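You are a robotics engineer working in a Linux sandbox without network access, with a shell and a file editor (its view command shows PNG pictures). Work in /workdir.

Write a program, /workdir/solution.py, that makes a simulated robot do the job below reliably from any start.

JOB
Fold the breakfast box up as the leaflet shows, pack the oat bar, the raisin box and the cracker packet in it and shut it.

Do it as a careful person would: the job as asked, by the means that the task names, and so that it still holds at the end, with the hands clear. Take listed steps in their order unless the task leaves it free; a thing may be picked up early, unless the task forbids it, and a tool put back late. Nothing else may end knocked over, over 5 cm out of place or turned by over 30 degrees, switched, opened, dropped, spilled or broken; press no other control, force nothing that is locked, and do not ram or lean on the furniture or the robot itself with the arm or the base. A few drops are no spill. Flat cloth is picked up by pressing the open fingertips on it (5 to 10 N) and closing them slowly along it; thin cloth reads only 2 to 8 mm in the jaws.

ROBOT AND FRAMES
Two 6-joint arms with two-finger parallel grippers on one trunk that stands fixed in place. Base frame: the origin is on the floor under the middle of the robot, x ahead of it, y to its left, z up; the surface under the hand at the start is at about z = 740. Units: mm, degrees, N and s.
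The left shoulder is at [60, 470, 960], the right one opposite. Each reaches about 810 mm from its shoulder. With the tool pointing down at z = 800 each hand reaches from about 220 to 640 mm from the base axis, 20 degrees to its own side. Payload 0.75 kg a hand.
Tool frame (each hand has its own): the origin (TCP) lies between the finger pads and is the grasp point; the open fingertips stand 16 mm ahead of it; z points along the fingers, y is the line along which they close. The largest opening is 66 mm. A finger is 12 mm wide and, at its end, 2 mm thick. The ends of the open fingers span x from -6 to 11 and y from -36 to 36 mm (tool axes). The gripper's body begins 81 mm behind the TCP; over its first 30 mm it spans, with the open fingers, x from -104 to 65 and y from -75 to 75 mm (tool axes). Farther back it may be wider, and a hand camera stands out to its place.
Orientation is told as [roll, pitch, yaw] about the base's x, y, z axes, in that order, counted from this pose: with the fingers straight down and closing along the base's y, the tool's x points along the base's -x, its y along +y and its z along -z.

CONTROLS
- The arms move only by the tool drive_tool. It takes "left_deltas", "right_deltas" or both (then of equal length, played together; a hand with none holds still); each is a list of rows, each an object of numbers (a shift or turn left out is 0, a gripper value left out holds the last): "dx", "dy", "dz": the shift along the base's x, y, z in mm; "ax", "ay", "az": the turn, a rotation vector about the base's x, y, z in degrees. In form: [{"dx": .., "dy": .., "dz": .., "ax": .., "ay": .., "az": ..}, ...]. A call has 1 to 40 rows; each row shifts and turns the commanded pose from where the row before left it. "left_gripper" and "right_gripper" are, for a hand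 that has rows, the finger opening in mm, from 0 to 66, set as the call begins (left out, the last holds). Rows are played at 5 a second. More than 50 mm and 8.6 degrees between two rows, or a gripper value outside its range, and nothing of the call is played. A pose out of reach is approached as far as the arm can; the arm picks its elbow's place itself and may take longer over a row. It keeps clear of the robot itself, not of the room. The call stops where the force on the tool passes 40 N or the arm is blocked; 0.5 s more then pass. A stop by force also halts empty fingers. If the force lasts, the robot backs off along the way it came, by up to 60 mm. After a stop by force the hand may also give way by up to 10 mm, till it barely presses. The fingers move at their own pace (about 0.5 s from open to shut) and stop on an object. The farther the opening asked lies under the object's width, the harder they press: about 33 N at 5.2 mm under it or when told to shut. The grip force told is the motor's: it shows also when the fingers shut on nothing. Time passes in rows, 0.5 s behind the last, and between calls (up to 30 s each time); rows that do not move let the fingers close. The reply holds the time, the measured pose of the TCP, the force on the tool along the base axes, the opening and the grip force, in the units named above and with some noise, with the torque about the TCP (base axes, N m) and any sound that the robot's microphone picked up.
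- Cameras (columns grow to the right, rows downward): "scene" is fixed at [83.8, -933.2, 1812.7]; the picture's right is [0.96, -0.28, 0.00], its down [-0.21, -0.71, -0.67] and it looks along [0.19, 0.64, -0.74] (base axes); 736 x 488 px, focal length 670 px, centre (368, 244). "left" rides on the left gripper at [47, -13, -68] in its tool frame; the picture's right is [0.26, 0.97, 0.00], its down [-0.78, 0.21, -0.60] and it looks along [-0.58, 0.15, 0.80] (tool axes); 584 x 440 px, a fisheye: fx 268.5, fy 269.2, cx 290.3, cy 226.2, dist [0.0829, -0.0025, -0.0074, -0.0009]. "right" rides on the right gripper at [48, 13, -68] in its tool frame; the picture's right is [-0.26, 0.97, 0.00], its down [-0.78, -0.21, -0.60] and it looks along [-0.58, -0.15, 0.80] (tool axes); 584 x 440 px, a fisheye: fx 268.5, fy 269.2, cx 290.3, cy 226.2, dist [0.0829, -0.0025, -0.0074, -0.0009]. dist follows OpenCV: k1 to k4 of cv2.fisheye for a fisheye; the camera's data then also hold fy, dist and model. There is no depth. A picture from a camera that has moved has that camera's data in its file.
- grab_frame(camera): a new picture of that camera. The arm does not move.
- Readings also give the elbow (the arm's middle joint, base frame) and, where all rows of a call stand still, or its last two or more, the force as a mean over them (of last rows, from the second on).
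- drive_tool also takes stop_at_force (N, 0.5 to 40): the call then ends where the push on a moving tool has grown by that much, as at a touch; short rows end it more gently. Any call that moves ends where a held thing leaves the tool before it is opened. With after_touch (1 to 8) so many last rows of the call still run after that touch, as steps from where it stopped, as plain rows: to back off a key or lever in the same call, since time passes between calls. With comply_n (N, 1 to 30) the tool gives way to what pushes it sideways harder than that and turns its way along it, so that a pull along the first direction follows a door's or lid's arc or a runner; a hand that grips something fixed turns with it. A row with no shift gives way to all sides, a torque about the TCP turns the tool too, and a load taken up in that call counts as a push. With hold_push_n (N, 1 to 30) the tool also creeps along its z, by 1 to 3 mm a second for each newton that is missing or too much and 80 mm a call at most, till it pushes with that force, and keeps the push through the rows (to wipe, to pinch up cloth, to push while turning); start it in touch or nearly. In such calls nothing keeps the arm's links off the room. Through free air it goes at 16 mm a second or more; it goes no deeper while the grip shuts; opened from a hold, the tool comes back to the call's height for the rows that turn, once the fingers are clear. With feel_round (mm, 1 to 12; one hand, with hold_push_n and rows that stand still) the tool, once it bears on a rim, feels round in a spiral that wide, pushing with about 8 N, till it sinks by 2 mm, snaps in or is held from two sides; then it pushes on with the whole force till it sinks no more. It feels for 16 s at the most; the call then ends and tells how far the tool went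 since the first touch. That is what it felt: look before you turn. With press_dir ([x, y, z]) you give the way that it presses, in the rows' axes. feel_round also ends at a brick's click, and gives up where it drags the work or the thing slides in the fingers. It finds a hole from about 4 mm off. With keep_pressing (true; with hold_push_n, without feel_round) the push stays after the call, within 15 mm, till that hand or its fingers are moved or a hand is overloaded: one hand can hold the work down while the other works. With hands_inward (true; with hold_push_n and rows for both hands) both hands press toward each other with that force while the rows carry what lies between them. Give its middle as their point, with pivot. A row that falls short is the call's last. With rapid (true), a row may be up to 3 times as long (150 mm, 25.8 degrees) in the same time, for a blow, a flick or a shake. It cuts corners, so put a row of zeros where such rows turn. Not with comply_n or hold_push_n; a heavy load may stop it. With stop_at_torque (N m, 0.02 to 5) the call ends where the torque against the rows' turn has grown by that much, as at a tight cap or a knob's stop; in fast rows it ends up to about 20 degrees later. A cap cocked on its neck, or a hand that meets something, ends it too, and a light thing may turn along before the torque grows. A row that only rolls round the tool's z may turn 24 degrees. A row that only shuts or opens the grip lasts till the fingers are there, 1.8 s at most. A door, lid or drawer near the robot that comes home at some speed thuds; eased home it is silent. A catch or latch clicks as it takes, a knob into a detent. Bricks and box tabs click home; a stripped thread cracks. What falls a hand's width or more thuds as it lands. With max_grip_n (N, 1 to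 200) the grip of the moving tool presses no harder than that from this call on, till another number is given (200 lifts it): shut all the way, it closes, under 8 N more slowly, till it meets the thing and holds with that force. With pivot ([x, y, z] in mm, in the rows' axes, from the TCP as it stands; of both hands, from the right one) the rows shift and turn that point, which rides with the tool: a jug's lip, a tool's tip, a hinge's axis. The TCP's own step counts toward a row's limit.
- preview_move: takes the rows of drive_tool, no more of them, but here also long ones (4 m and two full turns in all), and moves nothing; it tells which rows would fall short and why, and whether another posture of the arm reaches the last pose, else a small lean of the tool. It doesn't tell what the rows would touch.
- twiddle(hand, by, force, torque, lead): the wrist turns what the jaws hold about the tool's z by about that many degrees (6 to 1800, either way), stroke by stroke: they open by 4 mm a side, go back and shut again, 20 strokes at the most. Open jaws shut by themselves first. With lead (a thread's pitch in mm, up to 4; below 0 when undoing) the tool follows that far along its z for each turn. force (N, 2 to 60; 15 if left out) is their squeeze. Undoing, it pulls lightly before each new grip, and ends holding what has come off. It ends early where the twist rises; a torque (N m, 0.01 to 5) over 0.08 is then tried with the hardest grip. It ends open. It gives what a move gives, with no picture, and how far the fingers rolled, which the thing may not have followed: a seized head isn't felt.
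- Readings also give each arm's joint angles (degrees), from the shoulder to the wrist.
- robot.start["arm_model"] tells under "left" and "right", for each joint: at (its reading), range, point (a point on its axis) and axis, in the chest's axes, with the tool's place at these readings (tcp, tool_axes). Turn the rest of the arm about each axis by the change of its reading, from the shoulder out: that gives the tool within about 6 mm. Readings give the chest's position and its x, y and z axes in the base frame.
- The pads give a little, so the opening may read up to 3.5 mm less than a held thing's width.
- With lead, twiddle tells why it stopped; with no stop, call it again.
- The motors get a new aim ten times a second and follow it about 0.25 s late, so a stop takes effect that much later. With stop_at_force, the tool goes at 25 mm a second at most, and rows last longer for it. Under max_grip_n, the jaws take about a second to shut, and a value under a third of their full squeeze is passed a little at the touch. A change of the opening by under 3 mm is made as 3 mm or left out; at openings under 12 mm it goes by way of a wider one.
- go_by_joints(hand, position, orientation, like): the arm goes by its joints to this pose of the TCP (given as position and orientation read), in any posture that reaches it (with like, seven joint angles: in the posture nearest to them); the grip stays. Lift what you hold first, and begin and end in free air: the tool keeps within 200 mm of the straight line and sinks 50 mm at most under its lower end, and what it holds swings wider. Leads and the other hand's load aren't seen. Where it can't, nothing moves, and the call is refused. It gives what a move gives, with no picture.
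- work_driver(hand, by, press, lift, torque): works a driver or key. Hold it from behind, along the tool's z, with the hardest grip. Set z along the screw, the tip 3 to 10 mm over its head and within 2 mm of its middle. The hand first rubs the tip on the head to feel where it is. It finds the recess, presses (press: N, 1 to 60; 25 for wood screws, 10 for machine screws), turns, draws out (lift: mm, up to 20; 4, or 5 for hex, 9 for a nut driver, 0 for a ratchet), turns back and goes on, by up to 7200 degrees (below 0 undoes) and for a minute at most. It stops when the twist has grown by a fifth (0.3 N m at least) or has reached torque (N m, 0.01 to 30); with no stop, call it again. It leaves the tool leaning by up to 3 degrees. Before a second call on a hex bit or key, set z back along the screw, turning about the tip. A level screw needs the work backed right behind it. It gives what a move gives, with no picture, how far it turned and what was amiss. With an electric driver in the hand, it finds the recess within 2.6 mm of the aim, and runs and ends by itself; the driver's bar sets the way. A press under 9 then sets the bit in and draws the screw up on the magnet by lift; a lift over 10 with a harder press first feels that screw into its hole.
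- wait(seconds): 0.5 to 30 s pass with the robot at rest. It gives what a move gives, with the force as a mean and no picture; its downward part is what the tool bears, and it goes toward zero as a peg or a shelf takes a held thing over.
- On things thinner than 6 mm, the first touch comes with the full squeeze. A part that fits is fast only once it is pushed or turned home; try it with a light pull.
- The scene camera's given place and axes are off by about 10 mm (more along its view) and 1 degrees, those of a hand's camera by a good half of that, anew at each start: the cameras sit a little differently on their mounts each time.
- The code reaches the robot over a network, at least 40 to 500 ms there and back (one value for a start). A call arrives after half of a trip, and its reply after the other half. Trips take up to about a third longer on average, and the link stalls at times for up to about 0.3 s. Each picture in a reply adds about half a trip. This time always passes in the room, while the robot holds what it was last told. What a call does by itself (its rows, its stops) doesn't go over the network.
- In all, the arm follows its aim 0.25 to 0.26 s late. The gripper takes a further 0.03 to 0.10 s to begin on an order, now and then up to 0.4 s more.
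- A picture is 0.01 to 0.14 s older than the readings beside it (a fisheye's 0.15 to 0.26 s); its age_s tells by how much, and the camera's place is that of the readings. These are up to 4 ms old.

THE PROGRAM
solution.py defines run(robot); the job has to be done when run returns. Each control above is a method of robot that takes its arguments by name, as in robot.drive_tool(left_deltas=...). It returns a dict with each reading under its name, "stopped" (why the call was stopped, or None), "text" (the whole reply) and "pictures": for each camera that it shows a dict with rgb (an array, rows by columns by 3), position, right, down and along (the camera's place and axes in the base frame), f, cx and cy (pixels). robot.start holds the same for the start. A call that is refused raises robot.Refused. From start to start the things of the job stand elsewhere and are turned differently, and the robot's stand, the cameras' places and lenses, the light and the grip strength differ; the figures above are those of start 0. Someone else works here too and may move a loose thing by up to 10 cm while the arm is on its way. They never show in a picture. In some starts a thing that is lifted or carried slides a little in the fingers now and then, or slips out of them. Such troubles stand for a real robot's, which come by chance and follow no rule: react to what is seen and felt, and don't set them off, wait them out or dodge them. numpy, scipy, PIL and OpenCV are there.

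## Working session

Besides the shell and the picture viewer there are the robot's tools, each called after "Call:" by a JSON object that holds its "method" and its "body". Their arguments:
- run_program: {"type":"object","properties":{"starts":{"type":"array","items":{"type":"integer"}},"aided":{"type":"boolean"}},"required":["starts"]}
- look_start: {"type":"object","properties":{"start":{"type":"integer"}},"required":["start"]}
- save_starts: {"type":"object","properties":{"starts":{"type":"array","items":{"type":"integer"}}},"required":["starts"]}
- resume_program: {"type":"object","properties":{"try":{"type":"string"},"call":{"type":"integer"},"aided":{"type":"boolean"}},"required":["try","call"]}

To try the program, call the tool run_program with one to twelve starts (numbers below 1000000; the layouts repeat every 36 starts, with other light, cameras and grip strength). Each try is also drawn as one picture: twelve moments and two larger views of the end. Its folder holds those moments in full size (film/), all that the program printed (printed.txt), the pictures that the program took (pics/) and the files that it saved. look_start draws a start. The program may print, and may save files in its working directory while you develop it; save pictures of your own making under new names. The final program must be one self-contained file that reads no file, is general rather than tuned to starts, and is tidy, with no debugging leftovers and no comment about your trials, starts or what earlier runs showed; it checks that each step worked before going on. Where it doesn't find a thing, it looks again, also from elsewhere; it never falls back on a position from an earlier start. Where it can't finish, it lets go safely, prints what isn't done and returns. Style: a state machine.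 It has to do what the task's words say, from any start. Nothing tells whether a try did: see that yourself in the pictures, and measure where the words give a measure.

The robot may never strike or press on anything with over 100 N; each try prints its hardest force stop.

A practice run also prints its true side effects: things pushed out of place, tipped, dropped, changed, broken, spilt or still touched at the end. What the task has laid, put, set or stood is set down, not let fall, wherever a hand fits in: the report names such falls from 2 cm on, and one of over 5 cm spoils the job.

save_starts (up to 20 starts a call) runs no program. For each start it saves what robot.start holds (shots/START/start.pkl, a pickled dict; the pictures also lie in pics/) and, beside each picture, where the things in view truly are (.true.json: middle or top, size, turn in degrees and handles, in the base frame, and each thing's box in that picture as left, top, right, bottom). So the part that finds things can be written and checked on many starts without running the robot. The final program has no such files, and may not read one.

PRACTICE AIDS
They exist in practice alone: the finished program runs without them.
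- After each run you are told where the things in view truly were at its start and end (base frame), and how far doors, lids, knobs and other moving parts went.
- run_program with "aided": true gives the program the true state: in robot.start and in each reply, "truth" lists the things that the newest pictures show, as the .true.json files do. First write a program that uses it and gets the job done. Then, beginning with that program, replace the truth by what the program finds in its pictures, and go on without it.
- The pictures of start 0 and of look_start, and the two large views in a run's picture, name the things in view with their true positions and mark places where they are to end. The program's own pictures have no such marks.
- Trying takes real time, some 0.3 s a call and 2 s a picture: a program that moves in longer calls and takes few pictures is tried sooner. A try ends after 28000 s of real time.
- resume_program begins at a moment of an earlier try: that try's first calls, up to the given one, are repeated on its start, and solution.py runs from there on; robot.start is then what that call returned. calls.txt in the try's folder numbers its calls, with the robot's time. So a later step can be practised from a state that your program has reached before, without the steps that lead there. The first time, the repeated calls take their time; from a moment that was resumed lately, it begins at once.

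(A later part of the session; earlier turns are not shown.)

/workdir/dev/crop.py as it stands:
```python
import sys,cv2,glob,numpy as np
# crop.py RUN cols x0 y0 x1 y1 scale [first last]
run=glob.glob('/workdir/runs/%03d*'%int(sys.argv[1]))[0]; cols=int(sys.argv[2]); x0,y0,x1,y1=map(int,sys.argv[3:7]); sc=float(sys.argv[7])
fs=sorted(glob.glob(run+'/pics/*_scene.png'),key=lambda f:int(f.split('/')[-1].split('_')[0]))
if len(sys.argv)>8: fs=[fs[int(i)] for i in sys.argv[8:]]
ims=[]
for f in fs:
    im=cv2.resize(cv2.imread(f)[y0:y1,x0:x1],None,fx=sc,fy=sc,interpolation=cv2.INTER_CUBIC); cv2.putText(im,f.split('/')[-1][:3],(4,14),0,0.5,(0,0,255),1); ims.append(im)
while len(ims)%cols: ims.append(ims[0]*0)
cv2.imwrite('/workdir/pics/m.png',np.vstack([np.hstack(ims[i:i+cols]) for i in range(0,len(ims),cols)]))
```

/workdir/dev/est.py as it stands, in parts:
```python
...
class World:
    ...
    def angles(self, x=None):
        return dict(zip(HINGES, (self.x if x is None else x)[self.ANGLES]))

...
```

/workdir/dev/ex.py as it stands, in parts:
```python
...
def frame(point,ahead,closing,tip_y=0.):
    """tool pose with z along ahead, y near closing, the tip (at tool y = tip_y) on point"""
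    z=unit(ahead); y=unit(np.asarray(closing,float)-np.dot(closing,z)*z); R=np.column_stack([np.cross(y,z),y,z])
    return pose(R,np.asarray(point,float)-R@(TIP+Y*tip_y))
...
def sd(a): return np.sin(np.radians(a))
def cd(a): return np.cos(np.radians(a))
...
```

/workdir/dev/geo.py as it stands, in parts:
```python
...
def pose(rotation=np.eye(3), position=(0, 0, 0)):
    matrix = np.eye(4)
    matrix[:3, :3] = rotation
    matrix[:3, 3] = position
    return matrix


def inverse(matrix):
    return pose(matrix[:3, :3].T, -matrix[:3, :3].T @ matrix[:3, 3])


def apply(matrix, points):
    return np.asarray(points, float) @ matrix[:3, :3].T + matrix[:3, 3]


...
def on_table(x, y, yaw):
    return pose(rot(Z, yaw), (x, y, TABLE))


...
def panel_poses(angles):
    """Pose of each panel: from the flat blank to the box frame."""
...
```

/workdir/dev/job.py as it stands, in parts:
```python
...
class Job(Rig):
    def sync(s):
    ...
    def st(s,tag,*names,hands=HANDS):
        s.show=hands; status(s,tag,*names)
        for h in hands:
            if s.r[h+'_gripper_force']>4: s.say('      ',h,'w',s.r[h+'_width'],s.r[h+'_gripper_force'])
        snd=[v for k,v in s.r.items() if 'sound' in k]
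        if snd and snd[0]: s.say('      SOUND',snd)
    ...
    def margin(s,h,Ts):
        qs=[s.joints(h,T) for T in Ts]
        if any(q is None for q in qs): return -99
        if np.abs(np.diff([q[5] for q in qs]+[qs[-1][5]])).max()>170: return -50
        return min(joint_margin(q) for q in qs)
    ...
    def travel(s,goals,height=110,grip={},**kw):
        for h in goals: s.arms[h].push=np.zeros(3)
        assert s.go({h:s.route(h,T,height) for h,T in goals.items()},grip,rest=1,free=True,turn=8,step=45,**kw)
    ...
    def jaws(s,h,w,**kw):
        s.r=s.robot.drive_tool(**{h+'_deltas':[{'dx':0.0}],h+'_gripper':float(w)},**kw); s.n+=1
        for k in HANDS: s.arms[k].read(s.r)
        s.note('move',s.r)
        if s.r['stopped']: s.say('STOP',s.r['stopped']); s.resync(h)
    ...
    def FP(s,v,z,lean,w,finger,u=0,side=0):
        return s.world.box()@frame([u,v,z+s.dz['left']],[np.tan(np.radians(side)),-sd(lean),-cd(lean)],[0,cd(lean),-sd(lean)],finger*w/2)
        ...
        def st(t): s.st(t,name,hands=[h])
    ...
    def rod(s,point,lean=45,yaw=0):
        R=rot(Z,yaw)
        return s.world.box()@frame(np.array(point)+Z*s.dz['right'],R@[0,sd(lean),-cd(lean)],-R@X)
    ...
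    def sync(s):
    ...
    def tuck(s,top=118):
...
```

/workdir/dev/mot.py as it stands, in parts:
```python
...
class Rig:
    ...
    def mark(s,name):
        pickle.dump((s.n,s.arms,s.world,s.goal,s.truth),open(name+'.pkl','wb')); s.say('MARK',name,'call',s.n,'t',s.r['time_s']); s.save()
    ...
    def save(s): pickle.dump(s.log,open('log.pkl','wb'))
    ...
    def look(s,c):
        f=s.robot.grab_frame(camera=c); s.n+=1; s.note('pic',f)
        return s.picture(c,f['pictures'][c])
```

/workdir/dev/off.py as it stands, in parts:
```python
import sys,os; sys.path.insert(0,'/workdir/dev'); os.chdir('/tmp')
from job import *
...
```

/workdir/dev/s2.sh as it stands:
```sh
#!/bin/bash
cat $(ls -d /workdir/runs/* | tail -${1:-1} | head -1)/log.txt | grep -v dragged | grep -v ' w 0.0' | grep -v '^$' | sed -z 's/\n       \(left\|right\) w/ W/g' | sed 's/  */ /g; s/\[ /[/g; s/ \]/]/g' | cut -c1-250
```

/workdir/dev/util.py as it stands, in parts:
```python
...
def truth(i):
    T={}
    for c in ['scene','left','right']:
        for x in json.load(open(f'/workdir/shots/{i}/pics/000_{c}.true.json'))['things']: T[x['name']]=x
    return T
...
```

```bash
cd /workdir; cat >> dev/job.py <<'E'
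    def item_pose(s,name):
        t=s.truth[name]; return on_table(*t['centre'][:2],t['yaw'])
    def grasp(s,lean,flip,z=3):
        T=frame([0,0,0],[-sd(lean),0,-cd(lean)],flip*Y); T[:3,3]=np.array([0,0,0])-T[:3,:3]@[3.3,0,6]
        low=apply(T,[(x,0,TIP[2]) for x in (-2,8.5)])[:,2].min()
        return pose(position=Z*(z+s.dz['left']-low))@T
    def pack(s,name,spot,width,force=10):
        h='left'; B=s.sync(); I=s.item_pose(name); up=lambda T,z: pose(position=Z*z)@T
        best=[]
        for lean in (0,10,-10,20,-20,30,-30):
            for flip in (1,-1):
                for turn in (0,180):
                    G=s.grasp(lean,flip); D=B@pose(rot(Z,spot[2]+turn),[spot[0],spot[1],3])@G
                    m=min(s.margin(h,[up(I@G,60),I@G]),s.margin(h,[up(D,70),D]))
                    best.append((min(m,12)-abs(lean)/5,len(best),I@G,D))
        _,_,P,D=max(best)
        s.travel({h:up(P,45)},grip={h:min(66,width+20)},height=120)
        s.go({h:P},rest=1,step=15,free=True); s.jaws(h,0,max_grip_n=force); s.st('grip '+name,hands=[h])
        s.travel({h:up(D,25)},height=85); s.go({h:D},rest=1,step=10); s.st('set',hands=[h])
        s.jaws(h,width+8); s.go({h:up(D,100)}); s.look('scene'); s.say(name,apply(inverse(B),s.truth[name]['centre']))
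    def shut(s):
        h,o='right','left'; B=s.sync(); N=('back','lid','tuck','wing-','wing+'); a=s.world.angles(); b0=a['back']
        def P(b,l,r,lean=52,off=4): return s.rod(apply(panel_poses({'back':b,'lid':l})['lid'],[0,-149.7-r,1.5-off]),lean)
        F=lambda v,z,lean: s.FP(v,z,lean,0,0)
        s.travel({h:P(b0-8,0,240),o:F(125,45,40)},height=150,grip={h:0,o:0})
        s.go({h:P(b0-5,0,178),o:F(107,30,40)},rest=1,step=15,free=True)
        s.go({h:[P(b,0,178) for b in np.linspace(b0,80,10)]}); s.look('scene'); s.st('up',*N)
        s.go({h:[P(82,0,r) for r in (140,90,45)]},step=25); s.st('slid',*N); s.mark('slid')
        for l in (10,25,45,60,71):
            s.go({h:P(90,l,42,52-l/6)},step=8,push={h:4*B[:3,:3]@[0,cd(l),-sd(l)]}); s.look('scene'); s.st('lid%d'%l,*N)
        s.mark('ajar')
E
cat > solution.py <<'E'
import sys; sys.path.insert(0,'/workdir/dev')
from job import *
def run(robot):
    s=g=Job(robot,'/workdir/runs/063_start10/tuck.pkl'); g.dz={'left':1.3,'right':1.3}
    try:
        s.go(dict(s.goal)); s.look('scene')
        s.pack('oat bar',(0,-48,0),36); s.pack('cracker packet',(-38,32,90),50); s.pack('raisin box',(40,25,90),42); s.mark('packed')
        s.shut()
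    except (Unreachable,AssertionError) as e: g.say('FAIL',repr(e))
    g.save()
E
```

```text
(no output)
```

Call:
{"method": "resume_program", "body": {"try": "runs/063_start10", "call": 327, "aided": true}}

```text
start 10: the program ran to its end; ended at 663 s after 42 calls; force stops 0; side effects: early box front is still touched; early box lid is still touched; picture: runs/064_start10/film.png
truly, at the start (base frame, mm): breakfast box middle [335.0, -22.0, 741.0], turned 175.0 degrees; oat bar middle [253.0, 392.0, 750.0], turned -6.0 degrees; breakfast box inside top [335.0, -24.0, 743.0], turned 175.0 degrees; raisin box middle [420.0, 389.0, 749.0], turned 81.0 degrees; cracker packet middle [583.0, 158.0, 750.0], turned 11.0 degrees; breakfast box right side middle [215.0, -12.0, 741.0], turned to 0.0 degrees (shut 90.0, open 0.0); breakfast box back wall middle [324.0, -148.0, 741.0], turned to -0.0 degrees (shut 90.0, open 0.0); breakfast box front wall middle [346.0, 103.0, 741.0], turned to -0.0 degrees (shut 90.0, open 0.0); breakfast box right back ear middle [204.0, -136.0, 741.0], turned to 0.0 degrees (shut 90.0, open 0.0); breakfast box right front ear middle [226.0, 115.0, 741.0], turned to -0.0 degrees (shut 90.0, open 0.0); breakfast box wall top middle [348.0, 130.0, 741.0], turned to -0.0 degrees (shut 90.0, open 0.0); breakfast box left side middle [455.0, -33.0, 741.0], turned to 0.0 degrees (shut 90.0, open 0.0); breakfast box inner wall middle [351.0, 157.0, 741.0], turned to 0.0 degrees (shut 90.0, open 0.0); breakfast box left back ear middle [444.0, -158.0, 741.0], turned to 0.0 degrees (shut 90.0, open 0.0); breakfast box left front ear middle [466.0, 94.0, 741.0], turned to -0.0 degrees (shut 90.0, open 0.0);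 breakfast box lid middle [313.0, -268.0, 741.0], turned to 0.0 degrees (shut 90.0, open 0.0)
truly, at the end (base frame, mm): breakfast box middle [386.0, 190.0, 741.0], turned 177.0 degrees; oat bar middle [253.0, 392.0, 750.0], turned -6.0 degrees; cracker packet middle [583.0, 158.0, 750.0], turned 11.0 degrees; breakfast box back wall middle [380.0, 89.0, 766.0], turned to 90.5 degrees (shut 90.0, open 0.0); breakfast box lid middle [385.0, 175.0, 833.0], turned to 62.7 degrees (shut 90.0, open 0.0); breakfast box lid flap middle [391.0, 277.0, 865.0], turned to 62.3 degrees (shut 90.0, open 0.0); breakfast box left lid wing middle [475.0, 181.0, 818.0], turned to 99.2 degrees (shut 90.0, open 0.0); breakfast box right lid wing middle [294.0, 192.0, 818.0], turned to 90.4 degrees (shut 90.0, open 0.0); breakfast box left side middle [483.0, 184.0, 766.0], turned to 88.6 degrees (shut 90.0, open 0.0); breakfast box right side middle [289.0, 195.0, 766.0], turned to 88.8 degrees (shut 90.0, open 0.0); leaflet middle [717.0, -127.0, 873.0], turned -76.0 degrees
truly, parts that move: breakfast box right side turns from 90 (shut) to 0 (open) degrees: 0 at the start, 0 to 88.9 on the way, 88.8 at the end; breakfast box back wall turns from 90 (shut) to 0 (open) degrees: -0 at the start, -0 to 90.6 on the way, 90.5 at the end; breakfast box front wall turns from 90 (shut) to 0 (open) degrees: -0 at the start, -0 to -0 on the way, -0 at the end; breakfast box right back ear turns from 90 (shut) to 0 (open) degrees: 0 at the start, 0 to 90.2 on the way, 90.2 at the end; breakfast box right front ear turns from 90 (shut) to 0 (open) degrees: -0 at the start, -0 to -0 on the way, -0 at the end; breakfast box wall top turns from 90 (shut) to 0 (open) degrees: -0 at the start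, -0 to 76.5 on the way, 76.5 at the end; breakfast box left side turns from 90 (shut) to 0 (open) degrees: 0 at the start, 0 to 88.6 on the way, 88.6 at the end; breakfast box inner wall turns from 90 (shut) to 0 (open) degrees: 0 at the start, 0 to 102.5 on the way, 102.4 at the end
```

```bash
cd /workdir; bash dev/s2.sh;  python3 dev/crop.py 64 3 250 60 450 280 1.8 -6 -5 -4 -3 -2 -1
```

```text
grip oat bar 332 box 385,183,-3 l tip [-140.9 201.1 43.8] err [1.8 -0.7 39.5] F [11 -4 14]
set 334 box 385,183,-3 l tip [1.8 -47.4 31.7] err [1.8 0.7 24.4] F [1 -1 4]
oat bar [-142.8 201.8 10.]
grip cracker packet 340 box 385,183,-3 l tip [202.5 -14. 27.3] err [0.2 -0.3 21.1] F [-6 3 2]
set 343 box 385,183,-3 l tip [-37.1 30.2 25.4] err [0.8 1.7 16.2] F [1 0 3]
cracker packet [199. -14.6 10.]
grip raisin box 349 box 385,183,-3 l tip [23.9 208.5 16.3] err [-0.3 0.9 12.] F [2 -1 6] W 41.4 10.1
set 351 box 385,183,-3 l tip [40.7 25.7 18.7] err [0.7 0.7 11.4] F [1 0 7] W 41.4 10.2
raisin box [38.5 30.1 12.]
MARK packed call 354 t 639.8
up 358 box 384,188,-4 back 74.4 lid 6.9 tuck 62.3 wing- 90.4 wing+ 99.3 l tip [0. 107.9 38.2] err [-0.1 0.9 6.9] F [-2 1 4] r tip [0.3 -145.8 223.7] err [0.3 -1.1 -1.1] F [-6 -7 0]
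slid 359 box 384,188,-4 back 76.9 lid 6.3 tuck 62.3 wing- 90.4 wing+ 99.3 l tip [0.2 107.9 38.1] err [0.1 0.9 6.8] F [-3 1 3] r tip [3.1 -121.6 94.6] err [3. -3.1 0.1] F [-6 -9 4]
MARK slid call 359 t 654.7
lid10 361 box 384,188,-4 back 90.5 lid 6.9 tuck 62.3 wing- 90.4 wing+ 99.3 l tip [0.7 107.9 37.9] err [0.7 1. 6.6] F [-2 1 2] r tip [1.9 -98.4 94.4] err [1.8 -0.2 1.4] F [-6 -11 2]
lid25 363 box 386,190,-3 back 90.5 lid 14.0 tuck 62.3 wing- 90.4 wing+ 99.3 l tip [1.5 109.5 37.9] err [1.4 2.6 6.6] F [-3 3 2] r tip [6.3 -91.7 89.7] err [6.2 -4.3 -1.] F [-6 -13 3]
lid45 365 box 386,190,-3 back 90.6 lid 32.4 tuck 62.3 wing- 90.4 wing+ 99.3 l tip [1.6 109.5 37.8] err [1.5 2.6 6.5] F [-2 3 3] r tip [9.2 -80.5 82.6] err [9.2 -5.8 -0.8] F [-7 -13 5]
lid60 367 box 386,190,-3 back 90.5 lid 48.3 tuck 62.3 wing- 90.4 wing+ 99.3 l tip [1.6 109.5 37.8] err [1.5 2.6 6.5] F [-1 2 3] r tip [8.9 -72. 75.8] err [8.9 -4.9 0.4] F [-7 -12 6]
lid71 369 box 386,190,-3 back 90.5 lid 62.7 tuck 62.3 wing- 90.4 wing+ 99.2 l tip [1.7 109.5 37.7] err [1.6 2.6 6.4] F [-1 2 2] r tip [9.1 -67.3 69.8] err [9. -4.2 1.4] F [-6 -11 6]
MARK ajar call 369 t 662.6
```

View /workdir/pics/m.png

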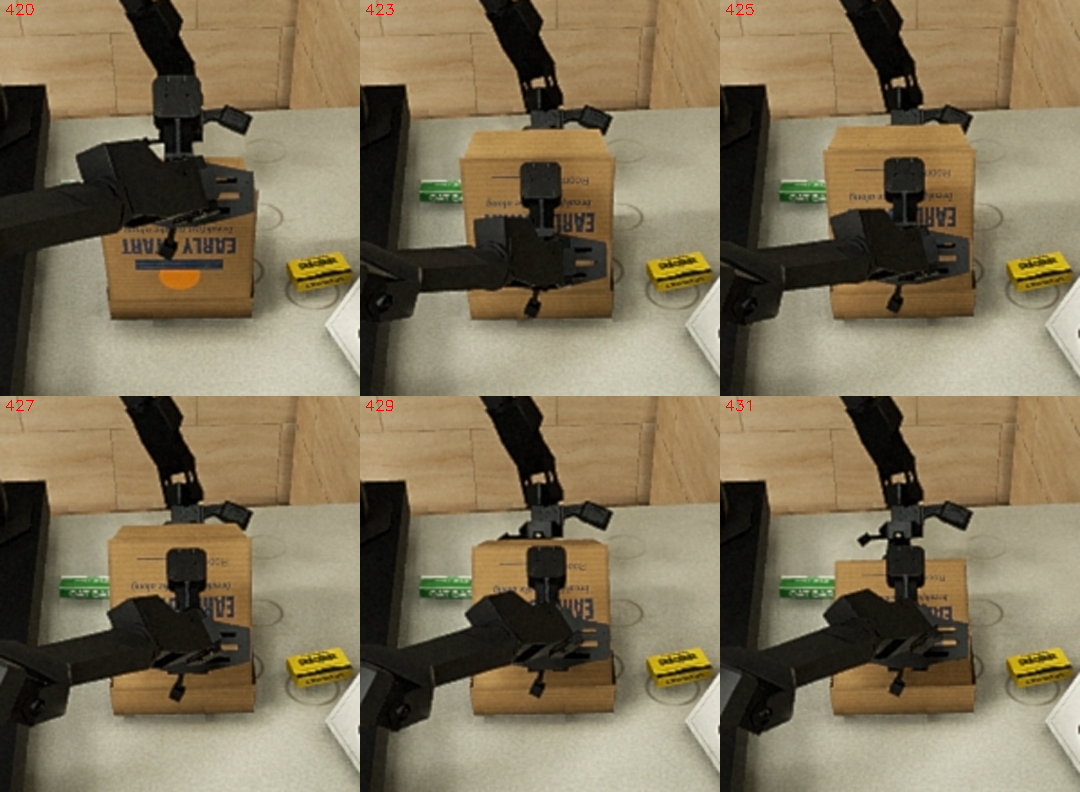

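```bash
cd /workdir; ls; ls dev; wc -l dev/*.py; cat solution.py
```

```text
dev
mont.py
pics
runs
shots
solution.py
start0
t1.py
t2.py
W10.pkl
W17.pkl
__pycache__
cal.pkl
crop.py
est.py
ex.py
geo.py
job.py
lg.py
mot.py
off.py
s2.sh
scenecams.pkl
sh.sh
show.sh
t10.py
t11.py
t12.py
t3.py
t4.py
t5.py
t6.py
t7.py
t8.py
t9.py
util.py
vis.py
   10 dev/crop.py
  111 dev/est.py
   30 dev/ex.py
  226 dev/geo.py
  560 dev/job.py
   13 dev/lg.py
  124 dev/mot.py
    5 dev/off.py
   16 dev/t10.py
   13 dev/t11.py
   14 dev/t12.py
   21 dev/t3.py
   25 dev/t4.py
   29 dev/t5.py
   31 dev/t6.py
   19 dev/t7.py
   25 dev/t8.py
   17 dev/t9.py
   39 dev/util.py
  187 dev/vis.py
 1515 total
import sys; sys.path.insert(0,'/workdir/dev')
from job import *
def run(robot):
    s=g=Job(robot,'/workdir/runs/063_start10/tuck.pkl'); g.dz={'left':1.3,'right':1.3}
    try:
        s.go(dict(s.goal)); s.look('scene')
        s.pack('oat bar',(0,-48,0),36); s.pack('cracker packet',(-38,32,90),50); s.pack('raisin box',(40,25,90),42); s.mark('packed')
        s.shut()
    except (Unreachable,AssertionError) as e: g.say('FAIL',repr(e))
    g.save()
```

```bash
cd /workdir; cat dev/geo.py dev/mot.py dev/ex.py dev/util.py
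```

```text
import numpy as np
import cv2
from scipy.spatial.transform import Rotation

TABLE = 740.0
CARD = 3.0
X, Y, Z = np.eye(3)
TOOL_DOWN = np.diag([-1.0, 1.0, -1.0])


# ---------------------------------------------------------------- geometry

def rot(axis, degrees):
    """Rotation matrix about an axis."""
    return cv2.Rodrigues(unit(axis) * np.radians(degrees))[0]


def expm(vector):
    """Rotation matrix of a rotation vector in degrees."""
    return cv2.Rodrigues(np.radians(np.asarray(vector, float)))[0]


def logm(matrix):
    """Rotation vector, in degrees, of a rotation matrix."""
    return Rotation.from_matrix(matrix).as_rotvec(degrees=True)


def unit(vector):
    vector = np.asarray(vector, float)
    return vector / np.linalg.norm(vector)


def pose(rotation=np.eye(3), position=(0, 0, 0)):
    matrix = np.eye(4)
    matrix[:3, :3] = rotation
    matrix[:3, 3] = position
    return matrix


def inverse(matrix):
    return pose(matrix[:3, :3].T, -matrix[:3, :3].T @ matrix[:3, 3])


def apply(matrix, points):
    return np.asarray(points, float) @ matrix[:3, :3].T + matrix[:3, 3]


def twist(six):
    """Pose of a shift (mm) and a rotation vector (degrees)."""
    return pose(expm(six[3:]), six[:3])


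def turn_about(point, axis, degrees):
    rotation = rot(axis, degrees)
    return pose(rotation, np.asarray(point, float) - rotation @ point)


def on_table(x, y, yaw):
    return pose(rot(Z, yaw), (x, y, TABLE))


def wrap(degrees, period=360.0):
    return (degrees + period / 2) % period - period / 2


# ---------------------------------------------------------------- arm

UPPER = np.array([60.0, 0.0, 300.0])
FOREARM = 300.0
HAND = 199.8
SIDE = {"left": -1.0, "right": 1.0}
JOINT_RANGE = np.array([[-175, 175], [-104, 70], [2, 178], [-175, 175], [-105, 126], [-175, 175]], float)


def shoulder(hand):
    return np.array([60.0, -470.0 * SIDE[hand], 960.0])


def arm_frames(hand, q):
    """Points and axes of the six joints, and the tool's pose."""
    s = SIDE[hand]
    r0 = rot(Z, s * q[0])
    r1 = r0 @ rot(Y, q[1])
    elbow = shoulder(hand) + r1 @ UPPER
    r2 = r1 @ rot(Y, q[2])
    wrist = elbow + r2[:, 2] * FOREARM
    r3 = r2 @ rot(Z, s * q[3])
    r4 = r3 @ rot(Y, q[4])
    r5 = r4 @ rot(Z, s * q[5])
    points = np.array([shoulder(hand), shoulder(hand), elbow, wrist, wrist, wrist])
    axes = np.array([s * Z, r0[:, 1], r1[:, 1], s * r2[:, 2], r3[:, 1], s * r4[:, 2]])
    return points, axes, pose(r5, wrist + r5[:, 2] * HAND)


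def forward(hand, q):
    return arm_frames(hand, q)[2]


def joints_for(hand, tool, near=None):
    """Joint angles that give a tool pose (elbow up), or None out of reach."""
    s = SIDE[hand]
    wrist = tool[:3, 3] - HAND * tool[:3, 2] - shoulder(hand)
    q0 = np.degrees(np.arctan2(wrist[1], wrist[0]))
    out, upper = np.hypot(wrist[0], wrist[1]), np.linalg.norm(UPPER)
    span = np.hypot(out, wrist[2])
    if span > upper + FOREARM - 0.5:
        return None
    bend = np.degrees(np.arccos((span ** 2 - upper ** 2 - FOREARM ** 2) / (2 * upper * FOREARM)))
    lift = np.degrees(np.arccos((span ** 2 + upper ** 2 - FOREARM ** 2) / (2 * upper * span)))
    offset = np.degrees(np.arctan2(UPPER[0], UPPER[2]))
    q1 = np.degrees(np.arctan2(out, wrist[2])) - lift - offset
    q2 = bend + offset
    m = (rot(Z, q0) @ rot(Y, q1 + q2)).T @ tool[:3, :3]
    q4 = np.degrees(np.arccos(np.clip(m[2, 2], -1, 1)))
    q3 = np.degrees(np.arctan2(m[1, 2], m[0, 2]))
    q5 = np.degrees(np.arctan2(m[2, 1], -m[2, 0]))
    options = [np.array([s * q0, q1, q2, s * q3, q4, s * q5]),
               np.array([s * q0, q1, q2, wrap(s * q3 + 180), -q4, wrap(s * q5 + 180)])]
    if near is None:
        return options[0]
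    for q in options:
        q[3:] = near[3:] + wrap(q[3:] - near[3:])
    return min(options, key=lambda q: np.abs(q - near).sum())


def joint_margin(q):
    if q is None:
        return -99.0
    return float(min((q - JOINT_RANGE[:, 0]).min(), (JOINT_RANGE[:, 1] - q).min()))


# ---------------------------------------------------------------- cameras

class Picture:
    """A picture with its lens and the camera pose that came with it."""

    def __init__(self, data):
        self.rgb = np.asarray(data["rgb"])
        axes = np.array([data["right"], data["down"], data["along"]], float).T
        self.told = pose(Rotation.from_matrix(axes).as_matrix(), data["position"])
        self.focal = np.array([data["f"], data.get("fy", data["f"])], float)
        self.centre = np.array([data["cx"], data["cy"]], float)
        self.dist = data["dist"] if data.get("model") == "fisheye" else None
        self.size = np.array(self.rgb.shape[1::-1])
        smooth = cv2.GaussianBlur(self.rgb.astype(np.float32), (0, 0), 0.8)
        self.light = smooth.mean(2)
        self.brown = np.log((smooth[..., 0] + 8) / (smooth[..., 2] + 8))
        self.dark = 0.27 * np.percentile(self.light, 90)

    def project(self, points):
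        """Pixels of points given in the camera's frame."""
        if self.dist is None:
            return points[..., :2] / np.maximum(points[..., 2:], 1.0) * self.focal + self.centre
        radius = np.hypot(points[..., 0], points[..., 1]) + 1e-9
        angle = np.minimum(np.arctan2(radius, points[..., 2]), 1.5)
        k, a2 = self.dist, angle ** 2
        bent = angle * (1 + a2 * (k[0] + a2 * (k[1] + a2 * (k[2] + a2 * k[3]))))
        return points[..., :2] * (bent / radius)[..., None] * self.focal + self.centre

    def rays(self, pixels):
        """Unit rays, in the camera's frame, through pixels."""
        flat = (np.asarray(pixels, float) - self.centre) / self.focal
        if self.dist is None:
            rays = np.concatenate([flat, np.ones_like(flat[..., :1])], -1)
            return rays / np.linalg.norm(rays, axis=-1, keepdims=True)
        bent = np.linalg.norm(flat, axis=-1) + 1e-9
        angle, k = bent.copy(), self.dist
        for _ in range(8):
            a2 = angle ** 2
            angle = bent / (1 + a2 * (k[0] + a2 * (k[1] + a2 * (k[2] + a2 * k[3]))))
        return np.concatenate([flat * (np.sin(angle) / bent)[..., None], np.cos(angle)[..., None]], -1)

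    def sample(self, image, pixels, outside=0.0):
        pixels = pixels.astype(np.float32)
        return cv2.remap(image, pixels[..., 0], pixels[..., 1], cv2.INTER_LINEAR,
                         borderMode=cv2.BORDER_CONSTANT, borderValue=outside)


# ---------------------------------------------------------------- the box
# Box frame: origin under the middle of the floor, y toward the front wall, z up.

def mirrored(half):
    return half + [(-x, y) for x, y in reversed(half)]


def box_panels():
    """name: (parent, point on the crease, crease axis, outline in the flat blank)."""
    panels = {
        "floor": (None, (0, 0), X, mirrored([(96.5, -101.6), (96.5, 101.6)])),
        "front": ("floor", (0, 101.6), X, mirrored([(96.5, 101.6), (96.5, 149.7)])),
        "top": ("front", (0, 149.7), X, mirrored([(93.5, 149.7), (93.5, 156.2)])),
        "inner": ("top", (0, 156.2), X, mirrored([(93.0, 156.2), (91.5, 201.5), (70, 201.5), (69, 203.8),
                                                  (37, 203.8), (36, 201.5)])),
        "back": ("floor", (0, -101.6), -X, mirrored([(95.0, -149.7), (95.0, -101.6)])),
        "lid": ("back", (0, -149.7), -X, mirrored([(91.7, -343.2), (91.7, -149.7)])),
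        "tuck": ("lid", (0, -343.2), -X, mirrored([(74.5, -383.0), (86.0, -343.2)])),
    }
    for tag, s in (("+", 1), ("-", -1)):
        def side(points):
            return [(s * x, y) for x, y in points][::s]
        panels["side" + tag] = ("floor", (s * 96.5, 0), -s * Y,
                                side([(96.5, -98.2), (144.8, -98.2), (144.8, 98.2), (96.5, 98.2)]))
        panels["fear" + tag] = ("side" + tag, (0, 98.2), X,
                                side([(99.0, 98.2), (143.3, 98.2), (143.3, 136), (133, 156.4), (99.0, 156.4)]))
        panels["bear" + tag] = ("side" + tag, (0, -98.2), -X,
                                side([(99.0, -155.5), (133, -155.5), (143.3, -133), (143.3, -98.2), (99.0, -98.2)]))
        panels["wing" + tag] = ("lid", (s * 91.7, 0), -s * Y,
                                side([(91.7, -337), (131.3, -322.5), (131.3, -201), (120, -180), (106, -163.5),
                                      (91.7, -157.5)]))
    return panels


PANELS = box_panels()


def panel_poses(angles):
    """Pose of each panel: from the flat blank to the box frame."""
    poses = {}
    for name, (parent, point, axis, _) in PANELS.items():
        if parent is None:
            poses[name] = np.eye(4)
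        elif angles.get(name, 0.0) == 0.0:
            poses[name] = poses[parent]
        else:
            poses[name] = poses[parent] @ turn_about(np.r_[point, CARD / 2], axis, angles[name])
    return poses
from est import *
import pickle,time
KEYS=("dx","dy","dz","ax","ay","az")
def tool_pose(r,h):
    return pose(Rotation.from_euler("xyz",r[h+"_orientation"],degrees=True).as_matrix()@TOOL_DOWN,r[h+"_position"])
def rpy(p,r=0,pi=0,y=0):
    return pose(Rotation.from_euler("xyz",[r,pi,y],degrees=True).as_matrix()@TOOL_DOWN,p)
def gap(a,b):
    return np.r_[b[:3,3]-a[:3,3],logm(b[:3,:3]@a[:3,:3].T)]
def between(a,b,step=40.,turn=7.):
    d=gap(a,b)
    n=max(1,int(np.ceil(max(np.linalg.norm(d[:3])/step,np.linalg.norm(d[3:])/turn))))
    return [pose(expm(d[3:]*k/n)@a[:3,:3],a[:3,3]+d[:3]*k/n) for k in range(1,n+1)]
STIFFNESS=np.array([200,290,230,60,100,60])*1000*np.radians(1)**2
class Unreachable(Exception): pass

class Arm:
    """Keeps one arm's command, and learns how far sag and friction leave the arm behind it."""
    def __init__(self,hand,reply):
        self.hand=hand
        self.q=np.delete(reply[hand+"_joint angles"],2)
        self.read(reply)
        self.command=tool_pose(reply,hand)
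        self.aim=self.q.copy()
        self.slip=np.zeros(6); self.push=np.zeros(3)
        self.lag=np.r_[np.zeros(6),-0.8,-0.5,0.08,0.8,0.55,0.2,0.25,0.2]
        self.cov=np.diag(np.square([3,3,4,.7,.7,.7,.4,.4,.05,.25,.2,.08,.08,.08]))
        self.lag[:6]=-np.linalg.solve(self.terms(self.q,self.slip)[:,:6],self.terms(self.q,self.slip)@self.lag)
    def read(self,reply):
        told=np.delete(reply[self.hand+"_joint angles"],2)
        q=joints_for(self.hand,tool_pose(reply,self.hand),told)
        self.q=q if q is not None and abs(q-told).max()<0.6 else told
        self.width=reply[self.hand+"_width"]
        self.force=np.array(reply[self.hand+"_wrist_force"])
    def jacobian(self,q):
        points,axes,tool=arm_frames(self.hand,q)
        return np.hstack([np.radians(np.cross(axes,tool[:3,3]-points)),axes]).T,tool
    def terms(self,q,slip):
        jac,tool=self.jacobian(q)
        fixed=np.eye(6); fixed[3:,3:]=tool[:3,:3]
        return np.hstack([fixed,(jac*weight_torques(self.hand,q))[:,1:3],jac*slip])
    def command_for(self,q):
        self.slip=np.clip(self.slip+(q-self.aim)/0.2,-1,1)
        self.aim=q
        jac,tool=self.jacobian(q)
        lead=self.terms(q,self.slip*(np.array([0,0,0,1,1,1]) if self.__dict__.get('steady') else 1))@self.lag+jac@(jac[:3].T@self.push/STIFFNESS)
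        return pose(expm(lead[3:])@tool[:3,:3],tool[:3,3]+lead[:3])
    def learn(self):
        terms=self.terms(self.q,self.slip); jac,tool=self.jacobian(self.q)
        noise=jac@np.diag(np.square(0.06+0.35*self.lag[8:]*(2-abs(self.slip))))@jac.T+np.diag([.3]*3+[.01]*3)
        gain=self.cov@terms.T@np.linalg.inv(terms@self.cov@terms.T+noise)
        self.lag=self.lag+gain@(gap(tool,self.command)-terms@self.lag)
        self.cov=self.cov-gain@terms@self.cov+np.diag([.05]*3+[.002]*3+[0]*8)

class Rig:
    def __init__(s,robot,state=None):
        s.robot=robot; s.r=robot.start; s.log=[]; s.n=0
        s.arms={h:Arm(h,s.r) for h in HANDS}; s.world=World()
        s.f=open('log.txt','w'); s.truth={}
        s.goal={h:s.at(h) for h in HANDS}
        if state: s.n,s.arms,s.world,s.goal,s.truth=pickle.load(open(state,'rb'))
        s.note('start',s.r)
    def mark(s,name):
        pickle.dump((s.n,s.arms,s.world,s.goal,s.truth),open(name+'.pkl','wb')); s.say('MARK',name,'call',s.n,'t',s.r['time_s']); s.save()
    def say(s,*a):
        with np.printoptions(precision=1,suppress=True,linewidth=200): print(*a,file=s.f,flush=True)
    def note(s,kind,r,**kw):
        for t in r.get('truth',[]): s.truth[t['name']]=dict(t,n=s.n)
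        s.log.append(dict(kind=kind,n=s.n,x=s.world.x.copy(),cov=s.world.cov.copy(),q={h:s.arms[h].q for h in HANDS},goal=dict(s.goal),cmd={h:s.arms[h].command for h in HANDS},slip={h:s.arms[h].slip.copy() for h in HANDS},r={k:v for k,v in r.items() if k not in('text',)},**kw))
    def save(s): pickle.dump(s.log,open('log.pkl','wb'))
    def at(s,h): return s.world.tool(h,s.arms[h].q)
    def play(s,paths,grip={},rest=0,free=False,push={},**kw):
        n=max(len(p) for p in paths.values())
        joints={}
        for h,p in paths.items():
            q=s.arms[h].aim; joints[h]=[]
            for T in list(p)+[p[-1]]*(n+rest-len(p)):
                q=s.world.readings_for(h,T,q)
                if joint_margin(q)<0: raise Unreachable((h,T.round(2),q))
                joints[h].append(q)
        rows={h:[] for h in paths}
        before={h:s.arms[h].push for h in push}
        for k in range(n+rest):
            for h in push: s.arms[h].push=before[h]+(np.asarray(push[h],float)-before[h])*min(1,(k+1)/n)
            goals={h:s.arms[h].command_for(joints[h][k]) for h in paths}
            steps={h:gap(s.arms[h].command,goals[h]) for h in paths}
            parts=max(int(max(np.linalg.norm(d[:3])/49.5,np.linalg.norm(d[3:])/8.5))+1 for d in steps.values())
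            for h in paths:
                rows[h]+=[dict(zip(KEYS,map(float,steps[h]/parts)))]*parts
                s.arms[h].command=goals[h]
        s.goal.update({h:p[-1] for h,p in paths.items()})
        total=len(next(iter(rows.values())))
        for a in range(0,total,40):
            args=dict(kw)
            for h in paths:
                args[h+'_deltas']=rows[h][a:a+40]
                if h in grip: args[h+'_gripper']=float(grip[h])
            s.r=s.robot.drive_tool(**args); s.n+=1
            for h in HANDS: s.arms[h].read(s.r)
            s.note('move',s.r)
            if s.r['stopped']:
                s.say('STOP',s.r['stopped'])
                for h in paths:
                    A=s.arms[h]; A.aim=A.q.copy(); s.resync(h); s.goal[h]=s.at(h)
                    A.cov[:6,:6]+=np.diag([9]*3+[.3]*3)
                return False
        if free:
            for h in paths: s.arms[h].learn()
        return True
    def resync(s,h):
        A=s.arms[h]; p=A.push; A.aim=A.q.copy(); A.slip*=0; A.push=-A.force; A.command=A.command_for(A.q); A.push=p
    def go(s,goals,grip={},rest=0,step=40.,turn=7.,**kw):
        paths={}
        for h,Ts in goals.items():
            paths[h]=[]; a=s.goal[h]
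            for T in (Ts if isinstance(Ts,list) else [Ts]): paths[h]+=between(a,T,step,turn); a=T
        return s.play(paths,grip,rest,**kw)
    def picture(s,c,data):
        p=Picture(data); p.name=c
        if c!='scene': p.joints=s.arms[c].q
        return p
    def look(s,c):
        f=s.robot.grab_frame(camera=c); s.n+=1; s.note('pic',f)
        return s.picture(c,f['pictures'][c])
from mot import *
TN={'side+':'left side','side-':'right side','fear+':'left front ear','fear-':'right front ear','bear+':'left back ear','bear-':'right back ear','front':'front wall','top':'wall top','inner':'inner wall','back':'back wall','lid':'lid','wing+':'left lid wing','wing-':'right lid wing','tuck':'lid flap'}
def frame(point,ahead,closing,tip_y=0.):
    """tool pose with z along ahead, y near closing, the tip (at tool y = tip_y) on point"""
    z=unit(ahead); y=unit(np.asarray(closing,float)-np.dot(closing,z)*z); R=np.column_stack([np.cross(y,z),y,z])
    return pose(R,np.asarray(point,float)-R@(TIP+Y*tip_y))
def status(g,tag,*names):
    t=g.truth; b=t.get('breakfast box',{})
    B=g.world.box()
    out=[tag,g.n,'box','%d,%d,%d'%(*b['centre'][:2],b['yaw']-180)+('' if not b['tilt'] else ' tilt%d'%b['tilt'])]
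    for n in names:
        e=t.get('breakfast box '+TN[n]); out+=[n,None if e is None else (e['now'] if e['n']==g.n else '(%s)'%e['now'])]
    for h in HANDS:
        if h in getattr(g,'show',HANDS): out+=[h[0],'tip',apply(inverse(B)@g.at(h),TIP),'err',B[:3,:3].T@gap(g.goal[h],g.at(h))[:3],'F',(B[:3,:3].T@g.arms[h].force).round().astype(int)]
    g.say(*out)
def sd(a): return np.sin(np.radians(a))
def cd(a): return np.cos(np.radians(a))
def firm(g,h,tries=3,tol=1.5,gain=0.8,limit=22):
    """raise the push till the hand is at its goal"""
    A=g.arms[h]
    for k in range(tries):
        e=gap(g.at(h),g.goal[h])[:3]
        if np.linalg.norm(e)<tol: break
        J=A.jacobian(A.q)[0][:3]; C=(J/STIFFNESS)@J.T
        F=A.push+gain*np.linalg.solve(C+0.25*np.eye(3),e)
        F*=min(1,limit/np.linalg.norm(F))
        g.go({h:g.goal[h]},push={h:F})
def truebox_now(g,B0,c0=(335,-22),y0=175):
    b=g.truth['breakfast box']; return on_table(B0[0,3]+b['centre'][0]-c0[0],B0[1,3]+b['centre'][1]-c0[1],np.degrees(np.arctan2(B0[1,0],B0[0,0]))+b['yaw']-y0)
def ang(g,n): return g.truth['breakfast box '+TN[n]]['now']
import json,pickle,glob,sys
from vis import *
def loadpic(f):
    d=json.load(open(f[:-4]+'.json')); d['rgb']=cv2.imread(f)[...,::-1]
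    return Picture(d)
def truth(i):
    T={}
    for c in ['scene','left','right']:
        for x in json.load(open(f'/workdir/shots/{i}/pics/000_{c}.true.json'))['things']: T[x['name']]=x
    return T
def lastrun(k=1): return sorted(glob.glob('/workdir/runs/*'))[-k]
def tile(ims,cols,out='/workdir/pics/m.png'):
    h=max(i.shape[0] for i in ims); w=max(i.shape[1] for i in ims)
    rows=(len(ims)+cols-1)//cols
    M=np.zeros((rows*h,cols*w,3),np.uint8)
    for k,im in enumerate(ims):
        M[k//cols*h:k//cols*h+im.shape[0],k%cols*w:k%cols*w+im.shape[1]]=im
    cv2.imwrite(out,M)
def draw(pic,cam,angles,edges=None,scale=1,flip=None):
    im=cv2.resize(pic.rgb[...,::-1].copy(),None,fx=scale,fy=scale,interpolation=cv2.INTER_CUBIC)
    if cam is not None:
        pn,pt,px,nm,bd=outline_seen(pic,cam,angles)
        for p,b in zip(px,bd): cv2.circle(im,tuple(((p+.5)*scale).astype(int)),1,(0,0,255) if b<0 else (255,0,255),-1)
    if edges is not None:
        for p in edges[2]: cv2.circle(im,tuple(((p+.5)*scale).astype(int)),1,(0,255,0),-1)
    if flip or (flip is None and pic.dist is not None): im=im[::-1,::-1].copy()
    return im
def truebox(T):
    b=T['breakfast box']; a=[];
    # refine yaw from part centres
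    ref={'front wall':(0,125.7),'back wall':(0,-125.7),'left side':(120.65,0),'right side':(-120.65,0),'inner wall':(0,180),'left back ear':(120.5,-125.3),'right back ear':(-120.5,-125.3),'left front ear':(120.5,127.3),'right front ear':(-120.5,127.3),'lid':(0,-246.4)}
    A=[(0,0)];B=[b['centre'][:2]]
    for k,v in ref.items():
        if 'breakfast box '+k in T: A.append(v);B.append(T['breakfast box '+k]['centre'][:2])
    A=np.array(A)@[1,1j];B=np.array(B)@[1,1j]
    z=((B-B.mean())*np.conj(A-A.mean())).sum(); z/=abs(z); c=B.mean()-z*A.mean()
    return on_table(c.real,c.imag,np.degrees(np.angle(z)))
def xyyaw(B): return np.array([B[0,3],B[1,3],np.degrees(np.arctan2(B[1,0],B[0,0]))])
np.set_printoptions(precision=1,suppress=True,linewidth=200)
```

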